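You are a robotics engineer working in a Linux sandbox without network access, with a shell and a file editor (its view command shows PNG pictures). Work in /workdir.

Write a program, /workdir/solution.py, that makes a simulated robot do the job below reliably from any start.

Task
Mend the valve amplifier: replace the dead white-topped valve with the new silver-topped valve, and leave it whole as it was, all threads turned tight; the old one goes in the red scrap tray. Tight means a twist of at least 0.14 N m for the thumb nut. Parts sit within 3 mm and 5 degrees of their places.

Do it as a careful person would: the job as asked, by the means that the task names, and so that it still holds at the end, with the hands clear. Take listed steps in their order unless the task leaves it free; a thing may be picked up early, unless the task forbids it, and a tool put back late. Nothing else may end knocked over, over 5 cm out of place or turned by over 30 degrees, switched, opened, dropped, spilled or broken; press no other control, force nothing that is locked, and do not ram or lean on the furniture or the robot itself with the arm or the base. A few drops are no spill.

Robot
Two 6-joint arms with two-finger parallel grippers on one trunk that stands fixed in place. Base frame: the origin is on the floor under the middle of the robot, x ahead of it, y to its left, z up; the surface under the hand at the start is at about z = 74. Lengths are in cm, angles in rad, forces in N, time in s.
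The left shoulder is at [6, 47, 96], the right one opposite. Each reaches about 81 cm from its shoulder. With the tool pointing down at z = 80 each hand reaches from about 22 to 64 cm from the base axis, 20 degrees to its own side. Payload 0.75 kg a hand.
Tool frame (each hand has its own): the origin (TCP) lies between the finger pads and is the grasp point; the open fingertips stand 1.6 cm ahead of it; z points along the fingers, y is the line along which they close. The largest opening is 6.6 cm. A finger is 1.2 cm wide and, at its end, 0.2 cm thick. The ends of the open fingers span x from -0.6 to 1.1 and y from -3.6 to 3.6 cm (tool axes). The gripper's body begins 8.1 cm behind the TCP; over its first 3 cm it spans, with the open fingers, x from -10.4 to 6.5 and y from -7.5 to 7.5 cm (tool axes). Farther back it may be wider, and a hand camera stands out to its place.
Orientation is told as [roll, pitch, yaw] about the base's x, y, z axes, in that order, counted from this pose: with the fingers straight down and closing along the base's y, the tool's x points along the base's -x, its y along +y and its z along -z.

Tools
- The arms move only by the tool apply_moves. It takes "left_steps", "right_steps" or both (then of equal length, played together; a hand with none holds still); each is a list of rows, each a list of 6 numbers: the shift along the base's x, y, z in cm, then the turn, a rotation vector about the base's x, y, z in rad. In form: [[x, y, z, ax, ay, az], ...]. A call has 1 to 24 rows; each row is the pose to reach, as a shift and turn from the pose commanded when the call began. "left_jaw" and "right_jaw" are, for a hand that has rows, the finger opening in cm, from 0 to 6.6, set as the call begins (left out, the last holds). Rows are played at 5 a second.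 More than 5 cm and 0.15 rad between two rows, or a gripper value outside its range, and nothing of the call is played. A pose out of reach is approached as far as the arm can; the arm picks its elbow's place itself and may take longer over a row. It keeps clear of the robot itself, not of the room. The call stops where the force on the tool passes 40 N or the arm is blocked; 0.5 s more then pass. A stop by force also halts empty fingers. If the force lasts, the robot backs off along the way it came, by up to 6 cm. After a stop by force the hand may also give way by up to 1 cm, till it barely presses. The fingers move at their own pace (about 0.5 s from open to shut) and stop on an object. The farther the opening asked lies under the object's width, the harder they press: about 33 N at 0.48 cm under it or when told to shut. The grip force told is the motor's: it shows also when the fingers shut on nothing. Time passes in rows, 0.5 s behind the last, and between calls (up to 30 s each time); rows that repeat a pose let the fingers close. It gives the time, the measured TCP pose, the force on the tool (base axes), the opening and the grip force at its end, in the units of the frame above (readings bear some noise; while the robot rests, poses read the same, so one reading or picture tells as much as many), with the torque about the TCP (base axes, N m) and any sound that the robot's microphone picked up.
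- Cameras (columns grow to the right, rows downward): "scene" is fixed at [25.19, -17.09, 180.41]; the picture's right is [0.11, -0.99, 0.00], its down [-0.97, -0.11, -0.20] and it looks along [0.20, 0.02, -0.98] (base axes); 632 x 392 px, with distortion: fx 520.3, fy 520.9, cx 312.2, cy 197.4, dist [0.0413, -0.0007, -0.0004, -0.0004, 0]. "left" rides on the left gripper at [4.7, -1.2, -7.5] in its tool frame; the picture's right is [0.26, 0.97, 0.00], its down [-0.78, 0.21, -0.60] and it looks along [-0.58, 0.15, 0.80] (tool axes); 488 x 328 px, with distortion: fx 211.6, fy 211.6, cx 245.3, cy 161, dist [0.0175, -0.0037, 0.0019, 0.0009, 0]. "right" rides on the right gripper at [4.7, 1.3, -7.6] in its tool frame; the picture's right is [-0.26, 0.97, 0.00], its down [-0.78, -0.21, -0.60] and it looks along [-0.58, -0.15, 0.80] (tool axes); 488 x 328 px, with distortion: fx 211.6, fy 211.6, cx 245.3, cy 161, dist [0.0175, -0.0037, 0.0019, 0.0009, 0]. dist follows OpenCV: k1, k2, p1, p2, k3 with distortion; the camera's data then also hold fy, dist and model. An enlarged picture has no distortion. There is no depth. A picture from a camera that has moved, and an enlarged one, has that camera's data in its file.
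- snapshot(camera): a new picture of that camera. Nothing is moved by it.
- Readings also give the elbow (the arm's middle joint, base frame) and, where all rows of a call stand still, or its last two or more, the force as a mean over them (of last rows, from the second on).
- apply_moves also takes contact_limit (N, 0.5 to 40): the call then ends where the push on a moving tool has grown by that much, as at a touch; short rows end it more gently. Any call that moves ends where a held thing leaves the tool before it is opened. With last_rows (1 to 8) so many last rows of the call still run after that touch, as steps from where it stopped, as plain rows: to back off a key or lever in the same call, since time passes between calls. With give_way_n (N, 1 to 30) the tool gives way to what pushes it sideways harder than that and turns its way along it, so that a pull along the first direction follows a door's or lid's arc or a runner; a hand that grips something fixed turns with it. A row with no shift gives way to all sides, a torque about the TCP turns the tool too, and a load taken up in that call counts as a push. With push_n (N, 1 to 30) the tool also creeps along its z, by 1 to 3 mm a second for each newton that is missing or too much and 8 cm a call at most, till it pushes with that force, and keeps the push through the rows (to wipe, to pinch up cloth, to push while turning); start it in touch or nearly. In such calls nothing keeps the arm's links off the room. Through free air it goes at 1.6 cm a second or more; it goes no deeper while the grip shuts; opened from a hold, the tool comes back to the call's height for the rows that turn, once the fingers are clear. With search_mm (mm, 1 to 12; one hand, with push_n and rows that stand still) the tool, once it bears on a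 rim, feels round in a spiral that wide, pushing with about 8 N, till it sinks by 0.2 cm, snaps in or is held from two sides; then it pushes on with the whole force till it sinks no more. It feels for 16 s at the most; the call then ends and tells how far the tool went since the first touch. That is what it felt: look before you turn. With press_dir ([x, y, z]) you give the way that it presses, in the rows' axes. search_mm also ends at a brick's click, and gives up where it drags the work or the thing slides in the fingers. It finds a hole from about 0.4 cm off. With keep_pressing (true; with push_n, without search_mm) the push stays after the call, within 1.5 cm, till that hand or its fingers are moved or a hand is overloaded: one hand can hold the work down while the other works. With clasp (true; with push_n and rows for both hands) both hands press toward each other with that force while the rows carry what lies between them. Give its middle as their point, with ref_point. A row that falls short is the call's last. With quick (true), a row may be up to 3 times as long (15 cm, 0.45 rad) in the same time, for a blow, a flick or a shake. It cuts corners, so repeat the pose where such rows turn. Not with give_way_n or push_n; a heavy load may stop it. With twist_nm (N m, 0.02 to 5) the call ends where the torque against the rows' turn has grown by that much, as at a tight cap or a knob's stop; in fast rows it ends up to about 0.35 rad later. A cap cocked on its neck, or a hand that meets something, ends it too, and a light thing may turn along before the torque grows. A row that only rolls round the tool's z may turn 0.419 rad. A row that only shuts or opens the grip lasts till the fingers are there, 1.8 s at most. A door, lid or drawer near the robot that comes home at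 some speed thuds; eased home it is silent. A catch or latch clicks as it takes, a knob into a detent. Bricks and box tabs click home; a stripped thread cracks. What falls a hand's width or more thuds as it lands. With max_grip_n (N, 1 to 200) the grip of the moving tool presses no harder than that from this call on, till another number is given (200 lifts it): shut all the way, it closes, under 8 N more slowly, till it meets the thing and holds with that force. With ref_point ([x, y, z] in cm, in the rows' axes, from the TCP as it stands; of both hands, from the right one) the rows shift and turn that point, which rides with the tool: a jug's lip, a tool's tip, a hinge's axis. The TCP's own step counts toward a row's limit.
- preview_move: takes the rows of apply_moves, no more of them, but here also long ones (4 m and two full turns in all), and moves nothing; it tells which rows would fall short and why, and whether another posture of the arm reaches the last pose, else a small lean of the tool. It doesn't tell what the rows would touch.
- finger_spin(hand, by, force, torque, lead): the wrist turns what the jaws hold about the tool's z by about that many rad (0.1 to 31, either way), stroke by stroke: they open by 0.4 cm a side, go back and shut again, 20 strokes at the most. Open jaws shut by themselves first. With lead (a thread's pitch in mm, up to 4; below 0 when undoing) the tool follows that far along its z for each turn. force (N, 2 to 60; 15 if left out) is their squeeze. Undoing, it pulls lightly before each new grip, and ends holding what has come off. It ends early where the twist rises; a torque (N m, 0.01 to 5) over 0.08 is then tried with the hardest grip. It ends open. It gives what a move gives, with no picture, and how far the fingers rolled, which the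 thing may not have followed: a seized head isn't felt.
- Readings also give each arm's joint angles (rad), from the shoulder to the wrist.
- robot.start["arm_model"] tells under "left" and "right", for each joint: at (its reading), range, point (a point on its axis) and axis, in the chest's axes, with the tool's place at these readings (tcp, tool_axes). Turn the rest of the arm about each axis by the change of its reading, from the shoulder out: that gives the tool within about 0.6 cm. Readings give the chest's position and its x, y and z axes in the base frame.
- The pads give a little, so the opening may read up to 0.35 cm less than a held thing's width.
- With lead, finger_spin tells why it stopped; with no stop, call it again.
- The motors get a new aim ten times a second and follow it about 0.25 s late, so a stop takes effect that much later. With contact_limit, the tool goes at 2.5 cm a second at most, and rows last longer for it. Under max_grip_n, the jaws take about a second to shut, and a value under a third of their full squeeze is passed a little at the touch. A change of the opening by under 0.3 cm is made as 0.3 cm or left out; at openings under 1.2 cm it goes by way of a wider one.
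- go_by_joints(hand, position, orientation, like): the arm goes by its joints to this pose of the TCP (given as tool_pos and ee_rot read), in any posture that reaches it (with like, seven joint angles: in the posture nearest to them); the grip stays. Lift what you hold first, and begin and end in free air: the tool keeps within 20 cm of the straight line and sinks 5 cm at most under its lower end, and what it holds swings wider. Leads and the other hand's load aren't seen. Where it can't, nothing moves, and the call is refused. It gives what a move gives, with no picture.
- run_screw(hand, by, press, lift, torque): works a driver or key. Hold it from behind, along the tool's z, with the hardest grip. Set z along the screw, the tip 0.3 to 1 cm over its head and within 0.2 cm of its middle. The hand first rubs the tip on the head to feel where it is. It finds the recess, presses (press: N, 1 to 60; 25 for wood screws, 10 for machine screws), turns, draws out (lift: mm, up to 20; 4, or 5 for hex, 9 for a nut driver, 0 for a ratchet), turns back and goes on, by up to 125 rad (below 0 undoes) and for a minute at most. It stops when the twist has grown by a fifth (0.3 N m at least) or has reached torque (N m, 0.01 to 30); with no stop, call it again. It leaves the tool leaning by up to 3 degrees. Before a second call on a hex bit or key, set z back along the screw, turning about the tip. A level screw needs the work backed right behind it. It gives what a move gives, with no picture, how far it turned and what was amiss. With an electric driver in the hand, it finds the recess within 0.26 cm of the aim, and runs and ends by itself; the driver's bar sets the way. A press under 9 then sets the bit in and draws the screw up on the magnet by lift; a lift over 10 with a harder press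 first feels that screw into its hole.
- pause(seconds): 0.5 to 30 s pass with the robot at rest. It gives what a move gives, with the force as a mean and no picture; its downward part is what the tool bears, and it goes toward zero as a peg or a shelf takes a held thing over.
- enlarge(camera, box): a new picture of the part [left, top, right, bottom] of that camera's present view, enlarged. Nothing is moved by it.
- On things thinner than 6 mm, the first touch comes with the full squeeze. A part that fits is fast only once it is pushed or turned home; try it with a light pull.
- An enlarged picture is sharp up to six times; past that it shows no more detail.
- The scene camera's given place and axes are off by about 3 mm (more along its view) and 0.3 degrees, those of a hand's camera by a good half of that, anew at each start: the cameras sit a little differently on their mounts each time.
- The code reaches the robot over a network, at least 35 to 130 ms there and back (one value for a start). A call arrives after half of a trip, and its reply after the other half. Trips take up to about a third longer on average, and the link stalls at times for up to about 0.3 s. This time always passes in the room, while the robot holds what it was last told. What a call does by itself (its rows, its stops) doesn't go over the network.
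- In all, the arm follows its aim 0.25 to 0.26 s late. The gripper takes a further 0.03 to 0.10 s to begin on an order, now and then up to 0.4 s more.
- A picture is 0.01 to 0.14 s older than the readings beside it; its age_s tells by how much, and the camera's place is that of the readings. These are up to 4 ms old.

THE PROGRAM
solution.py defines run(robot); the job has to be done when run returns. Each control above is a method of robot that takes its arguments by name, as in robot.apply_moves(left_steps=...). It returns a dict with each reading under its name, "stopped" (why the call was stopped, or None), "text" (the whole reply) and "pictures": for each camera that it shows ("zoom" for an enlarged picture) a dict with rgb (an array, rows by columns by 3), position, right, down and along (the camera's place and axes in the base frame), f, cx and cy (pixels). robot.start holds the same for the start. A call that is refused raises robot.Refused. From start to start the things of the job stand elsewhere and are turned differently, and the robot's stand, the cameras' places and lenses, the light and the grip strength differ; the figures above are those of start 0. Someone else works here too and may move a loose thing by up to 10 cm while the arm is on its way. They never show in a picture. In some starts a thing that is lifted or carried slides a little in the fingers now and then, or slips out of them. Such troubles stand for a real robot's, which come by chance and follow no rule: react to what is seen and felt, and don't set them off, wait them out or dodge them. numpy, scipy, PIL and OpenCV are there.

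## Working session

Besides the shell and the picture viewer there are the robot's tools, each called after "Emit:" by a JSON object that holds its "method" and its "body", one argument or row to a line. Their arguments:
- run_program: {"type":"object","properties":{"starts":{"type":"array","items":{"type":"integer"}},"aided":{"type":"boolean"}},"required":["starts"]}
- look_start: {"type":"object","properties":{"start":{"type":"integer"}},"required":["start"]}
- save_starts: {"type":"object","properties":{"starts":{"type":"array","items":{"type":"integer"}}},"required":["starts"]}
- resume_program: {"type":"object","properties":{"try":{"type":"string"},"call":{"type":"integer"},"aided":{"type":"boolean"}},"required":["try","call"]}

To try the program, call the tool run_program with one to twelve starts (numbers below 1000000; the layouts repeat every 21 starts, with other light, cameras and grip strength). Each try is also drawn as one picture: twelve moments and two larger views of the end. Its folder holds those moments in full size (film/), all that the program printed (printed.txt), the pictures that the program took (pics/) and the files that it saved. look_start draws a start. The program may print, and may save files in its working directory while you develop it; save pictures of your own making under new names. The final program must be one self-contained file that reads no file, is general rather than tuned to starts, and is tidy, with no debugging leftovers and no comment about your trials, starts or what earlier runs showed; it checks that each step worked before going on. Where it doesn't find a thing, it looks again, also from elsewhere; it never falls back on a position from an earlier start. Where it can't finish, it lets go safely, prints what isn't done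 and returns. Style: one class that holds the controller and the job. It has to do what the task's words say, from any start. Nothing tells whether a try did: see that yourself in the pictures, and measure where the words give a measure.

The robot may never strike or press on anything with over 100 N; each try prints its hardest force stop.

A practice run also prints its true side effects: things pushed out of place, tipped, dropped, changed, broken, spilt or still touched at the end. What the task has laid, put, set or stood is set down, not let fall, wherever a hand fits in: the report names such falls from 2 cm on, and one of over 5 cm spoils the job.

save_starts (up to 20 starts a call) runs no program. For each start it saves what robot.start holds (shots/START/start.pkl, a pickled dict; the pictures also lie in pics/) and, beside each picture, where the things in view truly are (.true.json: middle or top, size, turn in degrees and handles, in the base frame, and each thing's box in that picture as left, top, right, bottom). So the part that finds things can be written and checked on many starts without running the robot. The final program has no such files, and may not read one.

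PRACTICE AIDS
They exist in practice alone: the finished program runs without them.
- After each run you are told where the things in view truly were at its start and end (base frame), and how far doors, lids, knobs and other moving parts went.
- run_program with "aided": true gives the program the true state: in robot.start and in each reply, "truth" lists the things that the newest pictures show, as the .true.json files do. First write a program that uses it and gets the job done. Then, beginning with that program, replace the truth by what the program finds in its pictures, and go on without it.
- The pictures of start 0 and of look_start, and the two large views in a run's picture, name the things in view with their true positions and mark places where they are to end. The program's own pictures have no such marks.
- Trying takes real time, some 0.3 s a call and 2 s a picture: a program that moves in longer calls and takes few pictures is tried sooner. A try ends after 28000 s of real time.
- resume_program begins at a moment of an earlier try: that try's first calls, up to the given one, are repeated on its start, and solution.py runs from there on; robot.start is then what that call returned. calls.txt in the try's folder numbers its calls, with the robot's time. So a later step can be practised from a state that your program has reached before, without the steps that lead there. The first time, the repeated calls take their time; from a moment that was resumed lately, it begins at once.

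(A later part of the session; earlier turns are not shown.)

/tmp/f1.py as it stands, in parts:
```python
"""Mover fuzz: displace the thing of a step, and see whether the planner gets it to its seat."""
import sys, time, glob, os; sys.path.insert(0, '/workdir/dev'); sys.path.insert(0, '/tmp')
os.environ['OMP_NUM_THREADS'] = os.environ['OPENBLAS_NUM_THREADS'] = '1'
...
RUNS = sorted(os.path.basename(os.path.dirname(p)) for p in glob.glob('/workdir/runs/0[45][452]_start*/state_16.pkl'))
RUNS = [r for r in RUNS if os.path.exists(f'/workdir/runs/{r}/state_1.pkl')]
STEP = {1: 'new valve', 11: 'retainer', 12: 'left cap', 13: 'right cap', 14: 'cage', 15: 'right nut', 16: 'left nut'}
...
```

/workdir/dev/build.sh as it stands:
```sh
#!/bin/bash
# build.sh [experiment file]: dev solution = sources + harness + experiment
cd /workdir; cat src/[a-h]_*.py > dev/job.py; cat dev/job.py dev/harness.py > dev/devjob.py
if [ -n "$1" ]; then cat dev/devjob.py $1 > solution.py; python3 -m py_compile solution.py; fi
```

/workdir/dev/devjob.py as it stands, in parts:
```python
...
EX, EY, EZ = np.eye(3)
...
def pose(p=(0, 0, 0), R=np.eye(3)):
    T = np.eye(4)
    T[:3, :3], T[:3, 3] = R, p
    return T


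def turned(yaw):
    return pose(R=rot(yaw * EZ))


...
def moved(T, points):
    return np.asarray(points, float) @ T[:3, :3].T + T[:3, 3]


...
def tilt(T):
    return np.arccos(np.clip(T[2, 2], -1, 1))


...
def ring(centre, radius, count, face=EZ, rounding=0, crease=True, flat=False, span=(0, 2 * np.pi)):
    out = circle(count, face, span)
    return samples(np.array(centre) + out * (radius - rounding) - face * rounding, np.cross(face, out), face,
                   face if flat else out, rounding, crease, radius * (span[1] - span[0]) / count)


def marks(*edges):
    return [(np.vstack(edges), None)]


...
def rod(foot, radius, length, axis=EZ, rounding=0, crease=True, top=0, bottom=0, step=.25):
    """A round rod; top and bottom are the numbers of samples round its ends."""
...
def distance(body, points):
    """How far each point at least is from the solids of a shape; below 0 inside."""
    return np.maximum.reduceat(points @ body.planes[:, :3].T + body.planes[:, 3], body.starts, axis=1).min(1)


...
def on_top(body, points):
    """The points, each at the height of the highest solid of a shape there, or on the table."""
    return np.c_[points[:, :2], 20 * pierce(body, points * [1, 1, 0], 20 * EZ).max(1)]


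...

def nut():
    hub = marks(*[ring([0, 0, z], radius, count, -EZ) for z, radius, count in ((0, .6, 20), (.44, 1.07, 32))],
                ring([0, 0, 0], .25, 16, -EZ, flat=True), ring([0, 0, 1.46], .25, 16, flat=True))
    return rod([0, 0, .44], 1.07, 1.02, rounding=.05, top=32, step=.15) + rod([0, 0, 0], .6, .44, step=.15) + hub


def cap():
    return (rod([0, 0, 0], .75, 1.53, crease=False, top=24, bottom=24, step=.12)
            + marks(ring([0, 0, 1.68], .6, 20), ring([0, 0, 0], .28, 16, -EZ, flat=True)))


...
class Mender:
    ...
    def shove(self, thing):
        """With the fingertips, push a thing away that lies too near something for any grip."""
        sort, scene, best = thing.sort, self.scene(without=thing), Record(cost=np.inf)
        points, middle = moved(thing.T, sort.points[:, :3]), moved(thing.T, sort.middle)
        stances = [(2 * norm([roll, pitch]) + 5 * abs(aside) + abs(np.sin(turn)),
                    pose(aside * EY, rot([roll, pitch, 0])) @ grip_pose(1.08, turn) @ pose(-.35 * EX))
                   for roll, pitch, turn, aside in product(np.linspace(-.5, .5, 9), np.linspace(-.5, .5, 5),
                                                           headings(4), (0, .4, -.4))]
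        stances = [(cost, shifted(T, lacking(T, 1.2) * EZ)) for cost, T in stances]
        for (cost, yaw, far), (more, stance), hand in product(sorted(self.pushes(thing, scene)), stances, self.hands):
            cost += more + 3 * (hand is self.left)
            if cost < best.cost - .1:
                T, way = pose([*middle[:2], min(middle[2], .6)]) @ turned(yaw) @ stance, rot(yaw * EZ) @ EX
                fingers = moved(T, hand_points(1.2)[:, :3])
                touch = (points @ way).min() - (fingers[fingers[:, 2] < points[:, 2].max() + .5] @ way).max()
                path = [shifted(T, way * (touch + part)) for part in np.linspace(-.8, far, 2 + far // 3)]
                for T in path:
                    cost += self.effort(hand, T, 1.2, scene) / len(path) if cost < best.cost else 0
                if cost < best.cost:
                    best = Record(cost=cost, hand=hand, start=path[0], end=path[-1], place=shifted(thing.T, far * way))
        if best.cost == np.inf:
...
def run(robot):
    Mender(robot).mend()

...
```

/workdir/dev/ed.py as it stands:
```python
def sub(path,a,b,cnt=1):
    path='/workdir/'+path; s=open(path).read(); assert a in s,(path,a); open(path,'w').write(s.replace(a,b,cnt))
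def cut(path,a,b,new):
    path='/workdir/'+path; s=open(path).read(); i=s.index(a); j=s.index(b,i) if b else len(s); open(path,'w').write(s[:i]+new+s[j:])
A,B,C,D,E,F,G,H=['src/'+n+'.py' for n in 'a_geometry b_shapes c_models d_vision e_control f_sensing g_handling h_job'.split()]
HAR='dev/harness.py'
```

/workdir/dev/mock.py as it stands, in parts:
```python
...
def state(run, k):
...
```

```bash
cd /workdir; python3 - <<'E'
import sys; sys.path.insert(0,'/workdir/dev')
from ed import *
cut(C, "def nut():", "def cap():", '''def nut():
    hub = marks(*[ring([0, 0, z], radius, count, -EZ) for z, radius, count in ((0, .68, 20), (.42, 1.07, 32))],
                ring([0, 0, 0], .27, 16, -EZ, flat=True), ring([0, 0, 1.46], .27, 16, flat=True))
    return rod([0, 0, .42], 1.07, 1.04, rounding=.05, top=32, step=.15) + rod([0, 0, 0], .68, .42, step=.15) + hub


''')
sub(G, "        points, middle = moved(thing.T, sort.points[:, :3]), moved(thing.T, sort.middle)\n        stances", "        points, middle = moved(thing.T, sort.points[:, :3]), moved(thing.T, sort.middle)\n        middle[2] = min(middle[2], points[:, 2].min() + .6)\n        stances")
sub(G, "pose([*middle[:2], min(middle[2], .6)])", "pose(middle)")
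E
dev/build.sh; cat > /tmp/f4.py <<'E'
"""Drop fuzz: a small part lies at random near or on the amplifier."""
import sys; sys.path.insert(0,'/tmp')
from f1 import *
import f1
def setup2(k, seed, *_):
    rng = np.random.default_rng(seed * 100 + k); run = RUNS[rng.integers(len(RUNS))]
    m = state(run, k); th = m.things[STEP[k]]
    for h in m.hands: h.balked = []
    if th.T is None: return None
    scene = m.scene(without=th); side = np.sign(th.seat[1, 3])
    for _ in range(900):
        p = np.array([rng.uniform(-8, 3), side * rng.uniform(3, 18), 0]); p = on_top(m.scene(without=th, small=False), p[None])[0]
        rest = th.sort.rests[rng.choice([0, 0, -1, -2])]
        T = pose(p) @ turned(rng.uniform(0, 7)) @ rest
        pts = moved(T, th.sort.points[:, :3]); room = (distance(scene, pts + .15 * EZ) - th.sort.points[:, 3]).min()
        if room > .03 and p[2] < 4.5 and (p[2] < .1 or 3.7 < p[2] < 3.9): break
    else: return None
    th.T = T; m.info = f'{k} {seed} {run[4:]} {th.name} at {moved(T, th.sort.middle).round(1)} tilt {tilt(T):.1f} bench {m.state[42:44].round()}'
    return m
f1.setup = setup2
if __name__ == '__main__':
    from multiprocessing import Pool
    with Pool(2) as p:
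        for k in map(int, sys.argv[2:]):
            rs = [r for r in p.map(trial, [(k, s) for s in range(int(sys.argv[1]))], 1) if r]
            print('STEP', k, 'ok', sum('OK' in r for r in rs), 'of', len(rs), 'shoved', sum('travel' in r for r in rs), 'relaid', sum(' by ' in r for r in rs), flush=True)
            for r in rs:
                if 'OK' not in r: print('   ', r[:190], flush=True)
E
timeout 570 python3 /tmp/f4.py 30 15 16
```

```text
multiprocessing.pool.RemoteTraceback: 
"""
Traceback (most recent call last):
  File "/tmp/f1.py", line 27, in trial
    try: step(*args)
         ~~~~^^^^^^^
  File "/workdir/dev/job.py", line 1523, in do_up
    hand, _ = self.fetch(nut, self.grips(NUT), [(0, nut.seat @ turned(yaw)) for yaw in headings(8)])
              ~~~~~~~~~~^^^^^^^^^^^^^^^^^^^^^^^^^^^^^^^^^^^^^^^^^^^^^^^^^^^^^^^^^^^^^^^^^^^^^^^^^^^^
  File "/workdir/dev/job.py", line 1266, in fetch
    self.rearrange(thing, grips[0][1], goals, hands)
    ~~~~~~~~~~~~~~^^^^^^^^^^^^^^^^^^^^^^^^^^^^^^^^^^
  File "/workdir/dev/job.py", line 1285, in rearrange
    return self.shove(thing)
           ~~~~~~~~~~^^^^^^^
  File "/workdir/dev/job.py", line 1328, in shove
    self.settle(hand, best.start, PAD)
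    ~~~~~~~~~~~^^^^^^^^^^^^^^^^^^^^^^^
  File "/workdir/dev/job.py", line 1179, in settle
    self.trim(hand, goal, point, turning, HOVER)
    ~~~~~~~~~^^^^^^^^^^^^^^^^^^^^^^^^^^^^^^^^^^^
  File "/workdir/dev/job.py", line 1165, in trim
    self.inch(hand, np.clip(change, -.03, .03), rows=1)
    ~~~~~~~~~^^^^^^^^^^^^^^^^^^^^^^^^^^^^^^^^^^^^^^^^^^
  File "/workdir/dev/job.py", line 815, in inch
    self.play(hand, np.linspace(command, command + change * moving, rows + 1)[1:])
    ~~~~~~~~~^^^^^^^^^^^^^^^^^^^^^^^^^^^^^^^^^^^^^^^^^^^^^^^^^^^^^^^^^^^^^^^^^^^^^
  File "/workdir/dev/job.py", line 793, in play
    self.act('apply_moves', **options)
    ~~~~~~~~^^^^^^^^^^^^^^^^^^^^^^^^^^
  File "/workdir/dev/job.py", line 753, in act
    self.now = getattr(self.robot, control)(**arguments)
               ~~~~~~~^^^^^^^^^^^^^^^^^^^^^
AttributeError: 'R' object has no attribute 'apply_moves'
"""

The above exception was the direct cause of the following exception:

Traceback (most recent call last):
  File "/tmp/f4.py", line 25, in <module>
    rs = [r for r in p.map(trial, [(k, s) for s in range(int(sys.argv[1]))], 1) if r]
                     ~~~~~^^^^^^^^^^^^^^^^^^^^^^^^^^^^^^^^^^^^^^^^^^^^^^^^^^^^^
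AttributeError: 'R' object has no attribute 'apply_moves'
```

```bash
cd /workdir; ls; ls runs | tail -5; wc -l src/*.py; cat dev/build.sh; cat /tmp/t1.py; cat /tmp/t8.py
```

```text
__pycache__
dev
pics
runs
shots
solution.py
src
start0
060_start13
060_start17
060_start19
060_start4
060_start9
   95 src/a_geometry.py
  134 src/b_shapes.py
  203 src/c_models.py
  222 src/d_vision.py
  300 src/e_control.py
  185 src/f_sensing.py
  280 src/g_handling.py
  272 src/h_job.py
 1691 total
#!/bin/bash
# build.sh [experiment file]: dev solution = sources + harness + experiment
cd /workdir; cat src/[a-h]_*.py > dev/job.py; cat dev/job.py dev/harness.py > dev/devjob.py
if [ -n "$1" ]; then cat dev/devjob.py $1 > solution.py; python3 -m py_compile solution.py; fi
import sys, time; sys.path.insert(0, '/workdir/dev')
from mock import *
class Stop(Exception): pass
def trial(start, xyz=None):
    m = mock(start); v = m.things['new valve']; v.T = lying(m, *(xyz or VALVES[start])); out = []
    real = m.plan
    def plan(*a):
        t = time.time(); p = real(*a); out.append(f'plan {p.cost:.2f} {time.time()-t:.1f}s'); return p
    m.plan = plan
    def take(thing, p):
        if p.cost == np.inf: raise Trouble('no grip')
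        m._p = p; return p.hand, p.goal
    m.take = take
    def set_down(hand, goal):
        v.T = goal; out.append(f'relaid by {hand.name} at {moved(m.bench(), goal[:3,3])[:2]} z {goal[:3,2]}')
    m.set_down = set_down
    m.forget = lambda thing, T: setattr(thing, 'T', T)
    m.use = lambda h: h
    m.travel = lambda hand, T, jaw=None: out.append(f'shove {hand.name} from {moved(m.bench(), T[:3,3])}')
    m.sight = m.glide = m.rise = lambda *a, **k: None
    def engage(*a): raise Stop
    m.engage = engage
    t = time.time()
    try: m.stand_valve()
    except Stop: out.append('OK')
    except Trouble as e: out.append(f'FAIL {e}')
    return f'{start} {time.time()-t:.1f}s ' + '; '.join(out)
if __name__ == '__main__':
    from multiprocessing import Pool
    with Pool(4) as p:
        for r in p.imap(trial, range(20)): print(r, flush=True)
import sys, time; sys.path.insert(0, '/workdir/dev')
from mock import *
class Stop(Exception): pass
def stub(m, out):
    real = m.plan
    def plan(*a):
        t = time.time(); p = real(*a); out.append(f'{p.cost:.1f}'); return p
    m.plan = plan
    def take(thing, p):
        if p.cost == np.inf: raise Trouble('no grip')
        m._t = thing; return p.hand, p.goal
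    m.take = take
    def set_down(hand, goal):
        m._t.T = goal; m._t.fitted = False; out.append(f'{m._t.name} by {hand.name} to {goal[:2,3].round(0)} slant {tilt(goal):.1f}')
    m.set_down = set_down
    def forget(thing, T):
        rest = min(thing.sort.rests, key=lambda r: abs(tilt(r) - tilt(T)))
        if not thing.sort.folds and .1 < tilt(rest) < 3:
            T = T @ turned(np.arctan2(-T[2, 1], -T[2, 0]))
        thing.T = settled(T, thing.sort, rest, 0)
    m.forget = forget
    m.use = lambda h: h
    m.travel = lambda hand, T, jaw=None: out.append(f'travel {hand.name}')
    m.sight = m.glide = m.rise = lambda *a, **k: None
    def engage(*a, **k): raise Stop
    m.engage = engage
def parked(start, out):
    m = mock(start); stub(m, out); m.things['new valve'].T = m.things['block'].T @ pose(BLOCK_Z * EZ)
    for label, step, *a in m.steps()[2:8]: m.park(*a)
    return m
if __name__ == '__main__':
  for start in 0, 1, 2, 15:
    out = []; m = parked(start, out); print(start, '; '.join(out))
    for x, y, yaw in (-9, -3, 90), (-9, 5, 60), (-8, -10, 0), (5, -30, 0), (-24, 0, 90), (-10, 20, 0):
        out.clear(); m.dead = v = m.things['right valve']; v.fitted = False; v.T = pose([x, y, 0]) @ turned(np.radians(yaw)) @ pose(-1.85 * EX) @ VALVE.rests[0]
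        t = time.time()
        try: m.scrap(False); out.append('OK')
        except Trouble as e: out.append(f'FAIL {e}')
        print('   ', (x, y, yaw), f'{time.time()-t:.0f}s', '; '.join(out))
```

```bash
cd /workdir; sed -i 's/m.sight = m.glide = m.rise = lambda/m.sight = m.glide = m.rise = m.settle = lambda/' /tmp/t1.py /tmp/t8.py; cat src/e_control.py src/f_sensing.py
```

```text
# ------------------------------------------------------------------------------------------------- robot
# A Kalman filter holds, for each arm, its joints' zero errors, their bending under weight, its shoulder's
# place and what is left over in the present posture, and last the amplifier's place and heading.

TABLE, BODY_X, COLUMN, NEAR_X, FAR_X = 74 * EZ, 12, 13, 24, 63
ARM_DOUBT = np.array([.012, .025, .03, .03, .04, .03, 0, .015, .015, .02, .03, 0, .4, .4, .3])
POSTURE_DOUBT = np.array([.003, .004, .005, .008, .008, .01])
COMPLIANCE = np.array([0, 3e-5, 3e-5, 0, 0, 0])
ROLL, HOVER = np.eye(6)[5], .6
STROKE, THREAD, LEAD, TIGHT, TOUCH = 2.88, 38., .0127, .14, 12


class Trouble(Exception):
    """A step did not go as it should."""


class Mender:
    def __init__(self, robot):
        self.robot, self.now = robot, robot.start
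        self.state = np.zeros(46)
        self.cov = np.diag(np.r_[ARM_DOUBT, POSTURE_DOUBT, ARM_DOUBT, POSTURE_DOUBT, np.zeros(4)] ** 2)
        self.right, self.left = self.new_hand('right', 1), self.new_hand('left', -1)
        self.hands = self.right, self.left
        self.things, self.dead = {}, None
        self.add('cage', CAGE, pose(DECK_Z * EZ))
        self.add('retainer', RETAINER, pose(RETAINER_Z * EZ))
        for name, side in ('right', -1), ('left', 1):
            self.add(name + ' nut', NUT, pose([0, side * NUT_Y, NUT_Z]))
            self.add(name + ' cap', CAP, pose([0, side * CAP_Y, CAP_Z]))
            self.add(name + ' valve', VALVE, pose([0, side * VALVE_Y, SOCKET_Z]))
        for name, sort in ('block', BLOCK), ('tray', TRAY), ('new valve', VALVE):
            self.add(name, sort)

    def add(self, name, sort, seat=None):
        """A thing has a pose T, which is None while it is held or missing; then last tells where it was.

        Of a nut, screwed tells by what angle it is on its thread.
        """
        self.things[name] = Record(name=name, sort=sort, seat=seat, T=seat, fitted=seat is not None, last=None,
                                   unrest=.04, screwed=THREAD)

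    def holder(self, thing):
        return next((hand for hand in self.hands if hand.held is thing), None)

    def new_hand(self, name, side):
        picture = self.now['pictures'][name]
        read = pose(self.now[name + '_tool_pos'],
                    Rotation.from_euler('xyz', self.now[name + '_ee_rot']).as_matrix() @ DOWN)
        return Record(name=name, side=side, slot=0 if side > 0 else 21,
                      shoulder=SHOULDER * [1, side, 1] + self.now['chest position'],
                      mount=inv(read) @ camera_pose(picture), f=picture['f'], cast=colour_cast(picture['rgb']),
                      c=np.array([picture['cx'], picture['cy']]), size=np.array(picture['rgb'].shape[1::-1]),
                      command=None, way=np.zeros(6), adrift=True, held=None, taken=None, grip=None, balked=[])

    # ------------------------------------------------------------------------------- where the hands are

    def joints(self, hand):
        return np.delete(self.now[hand.name + '_joint angles'], 2)

    def width(self, hand):
        return self.now[hand.name + '_grip_width']

    def bench(self, state=None):
        """The bench frame in the robot's base frame."""
        state = self.state if state is None else state
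        return pose(TABLE + state[42:45]) @ turned(state[45])

    def errors(self, hand, q, state):
        """An arm's shoulder in the bench frame, and how far its joints truly are from their readings q."""
        own = state[hand.slot:hand.slot + 21]
        return (inv(self.bench(state)) @ pose(hand.shoulder + own[12:15]),
                own[:6] + own[6:12] * burden(q, hand.side) + own[15:])

    def where(self, hand, q=None, state=None):
        """The tool's true pose in the bench frame."""
        q = self.joints(hand) if q is None else q
        shoulder, bend = self.errors(hand, q, self.state if state is None else state)
        return shoulder @ forward(q + bend, hand.side)[0]

    def solve(self, hand, goal):
        """The joint readings with which the tool is truly at goal."""
        q = self.joints(hand)
        for _ in range(3):
            shoulder, bend = self.errors(hand, q, self.state)
            q = inverse(inv(shoulder) @ goal, hand.side, LOWEST[2] + .02 + bend[2]) - bend
        return q

    def forget_posture(self, hand, turn):
        """Let the errors that belong to one posture fade, after the joints have turned so far."""
        keep, fresh, span = np.ones(46), np.zeros(46), slice(hand.slot + 15, hand.slot + 21)
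        keep[span], fresh[span] = np.exp(-turn / .5), POSTURE_DOUBT ** 2
        self.state = self.state * keep
        self.cov = self.cov * np.outer(keep, keep) + np.diag(fresh * (1 - keep ** 2))

    # -------------------------------------------------------------------------------------------- moving

    def act(self, control, **arguments):
        before = [self.joints(hand) for hand in self.hands]
        self.now = getattr(self.robot, control)(**arguments)
        for hand, q in zip(self.hands, before):
            self.forget_posture(hand, norm(self.joints(hand) - q))
            if self.now['stopped']:
                self.lose_command(hand)

    def lose_command(self, hand):
        """After a stop the commanded poses of both hands are the measured ones."""
        hand.command, hand.way, hand.adrift = self.joints(hand), np.zeros(6), True

    def eased(self, hand):
        """The command with which an arm stays as it is; aimed past its friction, it would creep on."""
        if not (hand.adrift or hand.way.any()):
            return hand.command
        q, hand.way = self.joints(hand), np.zeros(6)
        return q + lag(q, hand.side, 0)

    def anchor(self, hand):
        """Command the pose that a hand is in, so that later rows count from a known command."""
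        command = self.eased(hand)
        T = forward(command, hand.side)[0]
        self.act('go_by_joints', hand=hand.name, position=list(T[:3, 3] + hand.shoulder),
                 orientation=list(Rotation.from_matrix(T[:3, :3] @ DOWN).as_euler('xyz')),
                 like=list(np.insert(command, 2, 0)))
        if not self.now['stopped']:
            hand.command, hand.adrift = command, False

    def play(self, hand, commands, jaw=None):
        """Send joint commands as rows, split where they are too long."""
        rows, last = [], hand.command
        for command in commands:
            step = gap(forward(command, hand.side)[0], forward(last, hand.side)[0])
            rolls_only = np.allclose(command[:5], last[:5])
            parts = abs(command[5] - last[5]) / .4 if rolls_only else max(norm(step[:3]) / 4.5, norm(step[3:]) / .135)
            rows += list(np.linspace(last, command, int(parts) + 2)[1:])
            last = command
        options = {} if jaw is None else {hand.name + '_jaw': jaw}
        for first in range(0, len(rows), 24):
            batch, origin = rows[first:first + 24], forward(hand.command, hand.side)[0]
            options[hand.name + '_steps'] = [list(gap(forward(row, hand.side)[0], origin)) for row in batch]
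            self.act('apply_moves', **options)
            hand.command = batch[-1]
            if self.now['stopped'] or 'out of reach' in self.now['text']:
                self.lose_command(hand)
                if self.now['stopped'] or np.abs(hand.command - batch[-1]).max() > .1:
                    raise Trouble(f'the {hand.name} arm was stopped ({self.now["stopped"] or "out of reach"})')

    def follow(self, hand, path, jaw=None):
        """Take the joints along a path of readings, allowing for weight and friction."""
        commands, last = [], self.joints(hand)
        for q in path:
            moving = np.abs(q - last) > .0012
            hand.way, last = np.where(moving, np.sign(q - last), hand.way), np.where(moving, q, last)
            commands.append(q + lag(q, hand.side, hand.way))
        self.play(hand, commands, jaw)

    def inch(self, hand, change, rows=2):
        """Turn some joints a little, while friction keeps the others exactly where they are."""
        q, moving = self.joints(hand), np.abs(change) > .0008
        way = np.where(moving, np.sign(change), hand.way)
        command = hand.command + lag(q, hand.side, way) - lag(q, hand.side, hand.way)
        hand.way = way
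        self.play(hand, np.linspace(command, command + change * moving, rows + 1)[1:])

    def straight(self, hand, start, goal, pace):
        step = gap(goal, start)
        count = int(max(norm(step[:3]) / pace, norm(step[3:]) / min(.11, .06 * pace))) + 1
        return [self.solve(hand, shifted(start, step * (k + 1) / count)) for k in range(count)]

    def glide(self, hand, goal, pace=1.):
        """Move in a straight line, by pace cm a row."""
        path = self.straight(hand, self.where(hand), goal, pace)
        if not (within_range(path, .07) and np.abs(np.diff([self.joints(hand)] + path, axis=0)).max() < 1):
            raise Trouble(f'the {hand.name} arm cannot go straight there')
        self.follow(hand, path)

    def rise(self, hand, height, pace=1.5):
        self.glide(hand, shifted(self.where(hand), height * EZ), pace)

    def set_jaw(self, hand, opening):
        self.play(hand, [self.eased(hand)] * 2, jaw=opening)

    def roll(self, hand, angle):
        """Turn the last joint by an angle."""
        self.play(hand, [hand.command + ROLL * angle])

    # ------------------------------------------------------------------------------------------ planning

    def scene(self, without=None, small=True):
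        """The shape of all that is known to stand on the bench, or of all but the small round parts."""
        return shape(CHASSIS + [piece for thing in self.things.values()
                                if thing.T is not None and thing is not without and (small or thing.sort.folds)
                                for piece in placed(thing.sort.shape.pieces, thing.T)])

    def other_hand(self, hand):
        other = self.left if hand is self.right else self.right
        body = [solid(*corners)[0] for corners in HAND_BOXES]
        return placed(finger_solids(self.width(other)) + body, self.where(other))

    def clearance(self, points, T, scene):
        """The room to spare round some points of a hand at T; there is none at the robot's own body."""
        spots, room = moved(T, points[:, :3]), points[:, 3]
        under, (x, y, _) = (spots[:, 2] - room).min() + .3, moved(self.bench(), spots).T
        if under < 0 or x.min() < BODY_X or np.hypot(x - SHOULDER[0], np.abs(y) + SHOULDER[1]).min() < COLUMN:
            return -1
        return min(under, (distance(scene, spots) - room).min())

    def swings(self, hand, start, goal):
        """Paths of the joints between two poses: with the tool going straight, and with each joint turning evenly."""
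        first, last = self.joints(hand) if start is None else self.solve(hand, start), self.solve(hand, goal)
        ends = [self.where(hand, q)[:3, 3] for q in (first, last)]
        arc = np.linspace(first, last, int(max(norm(ends[1] - ends[0]) / 3, np.abs(last - first).max() / .12)) + 2)
        yield [pose(place, self.where(hand, q)[:3, :3]) for place, q in zip(np.linspace(*ends, len(arc)), arc)], arc
        yield [self.where(hand, q) for q in arc], arc

    def travel(self, hand, goal, jaw=None):
        """Go to a pose by a short way over whatever stands in between, and with a load by the lowest one."""
        if hand.adrift:
            self.anchor(hand)
        jaw = None if hand.held else jaw
        here, points = self.where(hand), hand_points(max(self.width(hand), jaw or 0))
        scene = shape(self.scene().pieces + self.other_hand(hand))
        if hand.held:
            load = hand.held.sort.points
            points = np.vstack([points, np.c_[moved(hand.grip, load[:, :3]), load[:, 3]]])
        rises = (np.arange(0, max(1, 35 - T[2, 3]), 2.5) for T in (here, goal))
        heights, care = np.array([here[2, 3], goal[2, 3]]), 3 * bool(hand.held)
        for first, last in sorted(product(*rises), key=lambda rise: norm(rise) + care * max(heights + rise)):
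            up, over = shifted(here, first * EZ), shifted(goal, last * EZ)
            for poses, arc in self.swings(hand, up if first else None, over):
                if all(self.clearance(points, T, scene) > 1.4 for T in poses):
                    swing = [self.solve(hand, T) for T in poses[1:]]
                    path = self.straight(hand, here, up, 2.5) * bool(first) + swing
                    path += (swing[-1:] + self.straight(hand, over, goal, 2)) * bool(last)
                    if within_range(path, .07) and np.abs(swing - arc[1:]).max() < .6:
                        return self.follow(hand, path, jaw=jaw)
        raise Trouble(f'the {hand.name} arm has no free way')

    def effort(self, hand, T, opening, scene, lift=0., askew=.02):
        """How awkward it is to work at T and to go straight up from there; infinite if it cannot be done.

        Poses in which the hand has already had trouble count as awkward, so that it tries another way.
        """
        points, ahead = hand_points(opening), moved(self.bench() @ T, HAND_BODY)[:, 0]
        if ahead.min() < BODY_X + 2 or self.clearance(points, T, scene) < 0:
            return np.inf
        path = [self.solve(hand, shifted(T, height * EZ)) for height in (0, lift, lift + 4)]
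        if not within_range(path, .04) or np.abs(path[2] - path[0]).max() > 1:
            return np.inf
        poses = [self.where(hand, q) for q in path]
        leaning = max(norm(gap(P, T)[3:]) for P in poses[:2])
        room = -1 if leaning > askew else min(self.clearance(points, P, scene) for P in poses)
        margins = (HIGHEST - path[0])[[1, 2, 4]]
        cramped = max(0, .8 - room) + np.maximum([.1, .3, .1] - margins, 0) @ [20, 4, 20] + .1 * abs(path[0][5])
        troubles = sum(norm(gap(T, P) * [1, 1, .2, 12, 12, 12]) < 3 for P in hand.balked)
        return np.inf if room < 0 else 20 * leaning + cramped + .3 * max(0, ahead.max() - FAR_X) + 1.5 * troubles

    def plan(self, thing, grips, goals, hands):
        """The easiest hand, grip and goal for a thing, of grips and goals given with their own costs.

        A round thing arrives turned about its axis as suits the grip. Where the fingers reach below a thing,
        it is let go a little above its goal.
        """
        sort, scene, best = thing.sort, self.scene(without=thing), Record(cost=np.inf)

        def effort(hand, T, grip, give):
            short = lacking(T @ grip, sort.opening) * bool(give)
            return np.inf if short > give else short + self.effort(
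                hand, shifted(T @ grip, short * EZ), sort.opening, scene, sort.guided * (T[2, 3] > 2), sort.askew)

        holder, goals = self.holder(thing), sorted(goals, key=lambda goal: goal[0])
        takes = [(cost + 3 * (hand is self.left), hand, grip) for hand in hands for cost, grip in grips]
        if holder:
            takes = [(0, holder, inv(holder.grip)) for _, grip in grips if abs(tilt(grip) - tilt(holder.grip)) < .3][:1]
        for so_far, hand, grip in sorted(takes, key=lambda take: take[0]):
            if not holder and so_far < best.cost:
                so_far += effort(hand, thing.T, grip, 0)
            spin = turned(0 if sort.folds else wrapped(np.arctan2(grip[0, 1], grip[1, 1]), np.pi))
            for cost, goal in takewhile(lambda goal: so_far + goal[0] < best.cost - .1, goals):
                cost += so_far + effort(hand, goal @ spin, grip, 1)
                if cost < best.cost:
                    best = Record(cost=cost, hand=hand, grip=grip, goal=goal @ spin)
        return best

    def parking(self, thing, spot, yaws=None):
        """Free places on the table for a thing, each with a cost for lying off a spot or its mirror image."""
        sort, scene, places = thing.sort, self.scene(without=thing), []
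        yaws = headings(1 if sort.folds else 8) if yaws is None else yaws
        for step, side, yaw in product(square(8, 4), (1, -1), yaws):
            T = pose(([*spot, 0] + step) * [1, side, 1]) @ turned(yaw) @ sort.rests[0]
            points = moved(T, sort.points[:, :3])
            if distance(scene, points).min() > 3 and moved(self.bench(), points)[:, 0].min() > NEAR_X:
                places.append((.3 * norm(step) + (side < 0), T))
        return places

    def in_front(self, x, y, z, yaw=0., lean=0.):
        """A pose of the tool given in the robot's base frame, leaning the way that its camera looks."""
        return inv(self.bench()) @ pose([x, y, z]) @ grip_pose(0, yaw, -lean)

    def stand_by(self, hand):
        self.travel(hand, self.in_front(27, -40 * hand.side, 104, .3 * hand.side), jaw=6.6)

    # -------------------------------------------------------------------------------------------- seeing

    def look(self, hand, focus=None, radius=None):
        """A view from a hand's camera: all of it, or enlarged to a ball round a point."""
        T, corners = self.where(hand) @ hand.mount, np.r_[0, 0, hand.size]
        if focus is not None:
            ahead = moved(inv(T), focus)
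            half = np.clip(radius * hand.f / max(ahead[2], 1) / hand.size[1], 1 / 12, 1 / 2) * hand.size
            middle = np.clip(project(hand, ahead), half, hand.size - half)
            corners = np.r_[middle - half, middle + half]
        reply = self.robot.enlarge(camera=hand.name, box=[round(corner) for corner in corners])
        return make_view(reply['pictures']['zoom'], T, hand.cast)

    def screens(self, hand, held=True):
        """What of the robot, and of its load, may hide things from a hand's camera."""
        T = self.where(hand)
        screens = [(shape(finger_solids(self.width(hand))), T), (shape(self.other_hand(hand)), pose())]
        return screens + [(hand.held.sort.shape, T @ hand.grip)] if held and hand.held else screens

    def calibrate(self, hand):
        """Find where the camera sits on the hand, from the fingers in its picture."""
        T = self.where(hand)
        view = self.look(hand, moved(T, EZ), 3.5)
        cov = np.diag([.17, .17, .17, .002, .002, .002]) ** 2
        found = match(finger_edges(self.width(hand)), T, cov, view, about=hand.mount[:3, 3])
        if found.score > .5:
            hand.mount = inv(found.T) @ view.T
        return found

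    def locate(self, hand, views, slack=1.):
        """Learn where a hand is from how the amplifier and the block show in its views."""
        believed, origin = self.where(hand), np.zeros(3)

        def apparent(state):
            return offset(believed @ inv(self.where(hand, state=state)), pose(), origin)

        self.cov[42:, 42:] += np.diag([.01, .01, 0, .0007]) ** 2
        H = np.array([apparent(self.state + 1e-4 * change) / 1e-4 for change in np.eye(46)]).T
        S = H @ self.cov @ H.T + np.diag([.03, .03, .03, .001, .001, .001]) ** 2
        pieces, screens = list(CHASSIS), self.screens(hand)
        for thing in self.things.values():
            if thing.T is not None and (thing.fitted or thing.sort is BLOCK):
                pieces += placed(thing.sort.shape.pieces, thing.T)
            elif thing.T is not None:
                screens.append((thing.sort.shape, thing.T))
        body = shape(pieces)
        found = match(body, pose(), S * slack ** 2, views[0], screens)
        if len(views) > 1:
            found = fit(body, pose(), 4 * S * slack ** 2, views, screens, start=found.T)
        found.good = found.score > .4 + 4 / max(found.support, 1)
        if found.good:
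            gain = self.cov @ H.T @ np.linalg.inv(S)
            after = np.linalg.inv(np.linalg.inv(found.cov) + np.linalg.inv(S) * (1 - .25 / slack ** 2))
            self.cov = self.cov - gain @ (S - after) @ gain.T
            for _ in range(3):
                remaining = self.where(hand) @ inv(believed) @ found.T
                self.state = self.state + gain @ offset(remaining, pose(), origin)
        for view in views:
            view.T = self.where(hand) @ hand.mount
        return found

    def inspect(self, hand, views):
        """Measure how the held part sits in the fingers: about as it was taken, unless it has clearly slid."""
        sort, T, fingers = hand.held.sort, self.where(hand), self.screens(hand, held=False)
        pad, fits = moved(inv(hand.taken), PAD), []
        for shifts, pitch in ([.12, .025, .08], .015), ([.5, .025, .9], .12):
            cov = doubt(hand.taken, shifts, [.005, pitch, .005])
            found = match(sort.shape, T @ hand.taken, cov, views[-1], fingers, pad, tries=600)
            fits.append(fit(sort.shape, T @ hand.taken, 4 * cov, views, fingers, pad, (3, 3), found.T))
        slid = fits[1].score > fits[0].score + .07
        found = fits[int(slid)]
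        found.good = found.score > .35
        if found.good:
            hand.grip = inv(T) @ found.T
            hand.taken = hand.grip if slid else hand.taken
        return found

    def sight(self, hand, focus=None, radius=3., slack=1.):
        """Look, all round and closely at a point, and learn where the hand and what it holds are."""
        views = [self.look(hand)] + ([] if focus is None else [self.look(hand, focus, radius)])
        self.locate(hand, views, slack)
        if hand.held:
            self.inspect(hand, views)
        return views

    def spot(self, hand, thing, view, spread=.35, height=None):
        """Measure a thing that should be near its known place. One that rests on something keeps its height."""
        sort, screens = thing.sort, self.screens(hand) + [(self.scene(without=thing), pose())]
        height = thing.unrest if height is None else height
        swing = .001 if is_round(sort, thing.T) else spread / min(6, 2 * sort.span)
        cov = doubt(thing.T, [spread, spread, height], [height / 10, height / 10, swing])
        found = match(sort.shape, thing.T, cov, view, screens, sort.middle, tries=600)
        found.good = found.score > .85 * sort.clear
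        if found.good and not thing.fitted:
            step = np.r_[moved(found.T, sort.middle) - moved(thing.T, sort.middle), gap(found.T, thing.T)[3:]]
            axes = np.kron(np.eye(2), thing.T[:3, :3].T)
            thing.T = nudged(thing.T, axes @ (step * [1, 1, 0, 0, 0, 1]), sort.middle) if height < .1 else found.T
        return found

    def seek(self, hand, thing, view, centre, radius):
        """Look closely at the patches of a thing's colour that a view shows within a square, and within reach.

        A thing that has been lost may lie on top of another, or lean on it.
        """
        sort, screens = thing.sort, self.screens(hand) + [(self.scene(without=thing), pose())]
        floor = self.scene(without=thing, small=False) if radius < 20 else shape([])
        spots, best = patches(sort, view, screens, centre, radius, floor), sort.clear
        ahead = moved(self.bench(), spots)[:, 0]
        for patch in spots[(ahead > NEAR_X - 6) & (ahead < FAR_X + 3)][:4]:
            close = self.look(hand, patch, 1.7 * sort.span + 1)
            found = recognise(sort, close, screens, patch)
            if found.support > 30:
                score, T, unrest = found.score, settled(found.T, sort, found.rest, patch[2] - sort.level), .04
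                if thing.last is not None and sort.span > 3:
                    cov = doubt(T, [.8, .8, 1.2], [.15, .15, .1])
                    free = match(sort.shape, T, cov, close, screens, sort.middle, tries=4000)
                    if free.score > score + .08:
                        score, T, unrest = free.score, free.T, .4
                face = moved(T @ inv(found.rest), square(.5 * sort.size, .1 * sort.size) + sort.level * EZ)
                coloured = tint(close, face[in_sight(close, face, screens)], sort.colour).sum() / len(face)
                if score > best and coloured > .2:
                    best, thing.T, thing.unrest = score, T, unrest
            if best > sort.clear + .15:
                break
        return thing.T is not None

    def seek_seated(self, hand, thing):
        """See whether a thing that was lost over a seat has dropped back onto it."""
        sort, block = thing.sort, self.things['block']
        seats = [thing.seat] + [block.T @ pose(BLOCK_Z * EZ)] * (sort is VALVE) if block.T is not None else [thing.seat]
        for seat in seats:
            if seat is not None and thing.last is not None and norm(thing.last[:2] - seat[:2, 3]) < 4:
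                thing.T = shifted(seat, .4 * sort.entry * EZ)
                found = self.spot(hand, thing, self.look(hand, moved(seat, sort.middle), sort.span + 2), .15, .5)
                if found.score > sort.clear and found.support > 25:
                    thing.T, thing.fitted = shifted(seat, (found.T - seat)[2, 3] * EZ), seat is thing.seat
                    return True
                thing.T = None
        return False

    def lookouts(self, hand):
        """Poses from which a hand's camera sees the table in front of the robot."""
        return [self.in_front(x, -y * hand.side, 108, 0, lean)
                for x, y, lean in ((33, 14, .12), (33, 14, -.15), (35, 36, -.15), (35, 36, .15))]

    def find_amplifier(self, hand):
        for k in range(len(self.lookouts(hand))):
            self.travel(hand, self.lookouts(hand)[k], jaw=6.6)
            view, screens = self.look(hand), self.screens(hand)
            bench = self.bench()
            for patch in patches(AMPLIFIER, view, screens, view.T[:2, 3] + [20, 0], 36)[:3]:
                found, kept = recognise(AMPLIFIER, view, screens, patch, slack=7), (self.state.copy(), self.cov.copy())
                if found.score > .4 and found.support > 50:
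                    T = bench @ found.T
                    self.state[42:] = T[0, 3], T[1, 3], 0, np.arctan2(T[1, 0], T[0, 0])
                    self.cov[42:, 42:] = np.diag([3, 3, .5, .1]) ** 2
                    if self.locate(hand, [self.look(hand)]).score > .62:
                        return
                    self.state, self.cov = kept
        raise Trouble('the amplifier was not found')

    def recall(self, thing):
        """Look for a thing if it is missing, first with the hand on the side where it was."""
        if thing.T is None and not self.holder(thing):
            leftward = thing.sort is TRAY if thing.last is None else moved(self.bench(), thing.last)[1] > 5
            if not any(self.find(self.use(hand), thing) for hand in self.hands[::-1 if leftward else 1]):
                raise Trouble(f'the {thing.name} was not found')

    def find(self, hand, thing):
        """Look for a thing: round where it was last, then from one lookout after another."""
        middle = moved(inv(self.bench()), [42, -20 * hand.side, 74])
        places = [(lookout, middle, 30) for lookout in self.lookouts(hand)]
        if thing.last is not None:
            x, y, _ = moved(self.bench(), thing.last)
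            above = [self.in_front(np.clip(x, 30, 50), y, 98, yaw) for yaw in (0, 2, -2)]
            places = [(T, thing.last, 16) for T in above if within_range(self.solve(hand, T))] + places
        for lookout, centre, radius in [(None, *places[0][1:])] + places:
            with suppress(Trouble):
                if lookout is not None:
                    self.travel(hand, lookout, jaw=6.6)
                view = self.sight(hand)[0]
                if self.seek_seated(hand, thing) or self.seek(hand, thing, view, centre, radius):
                    return True
        return False
```

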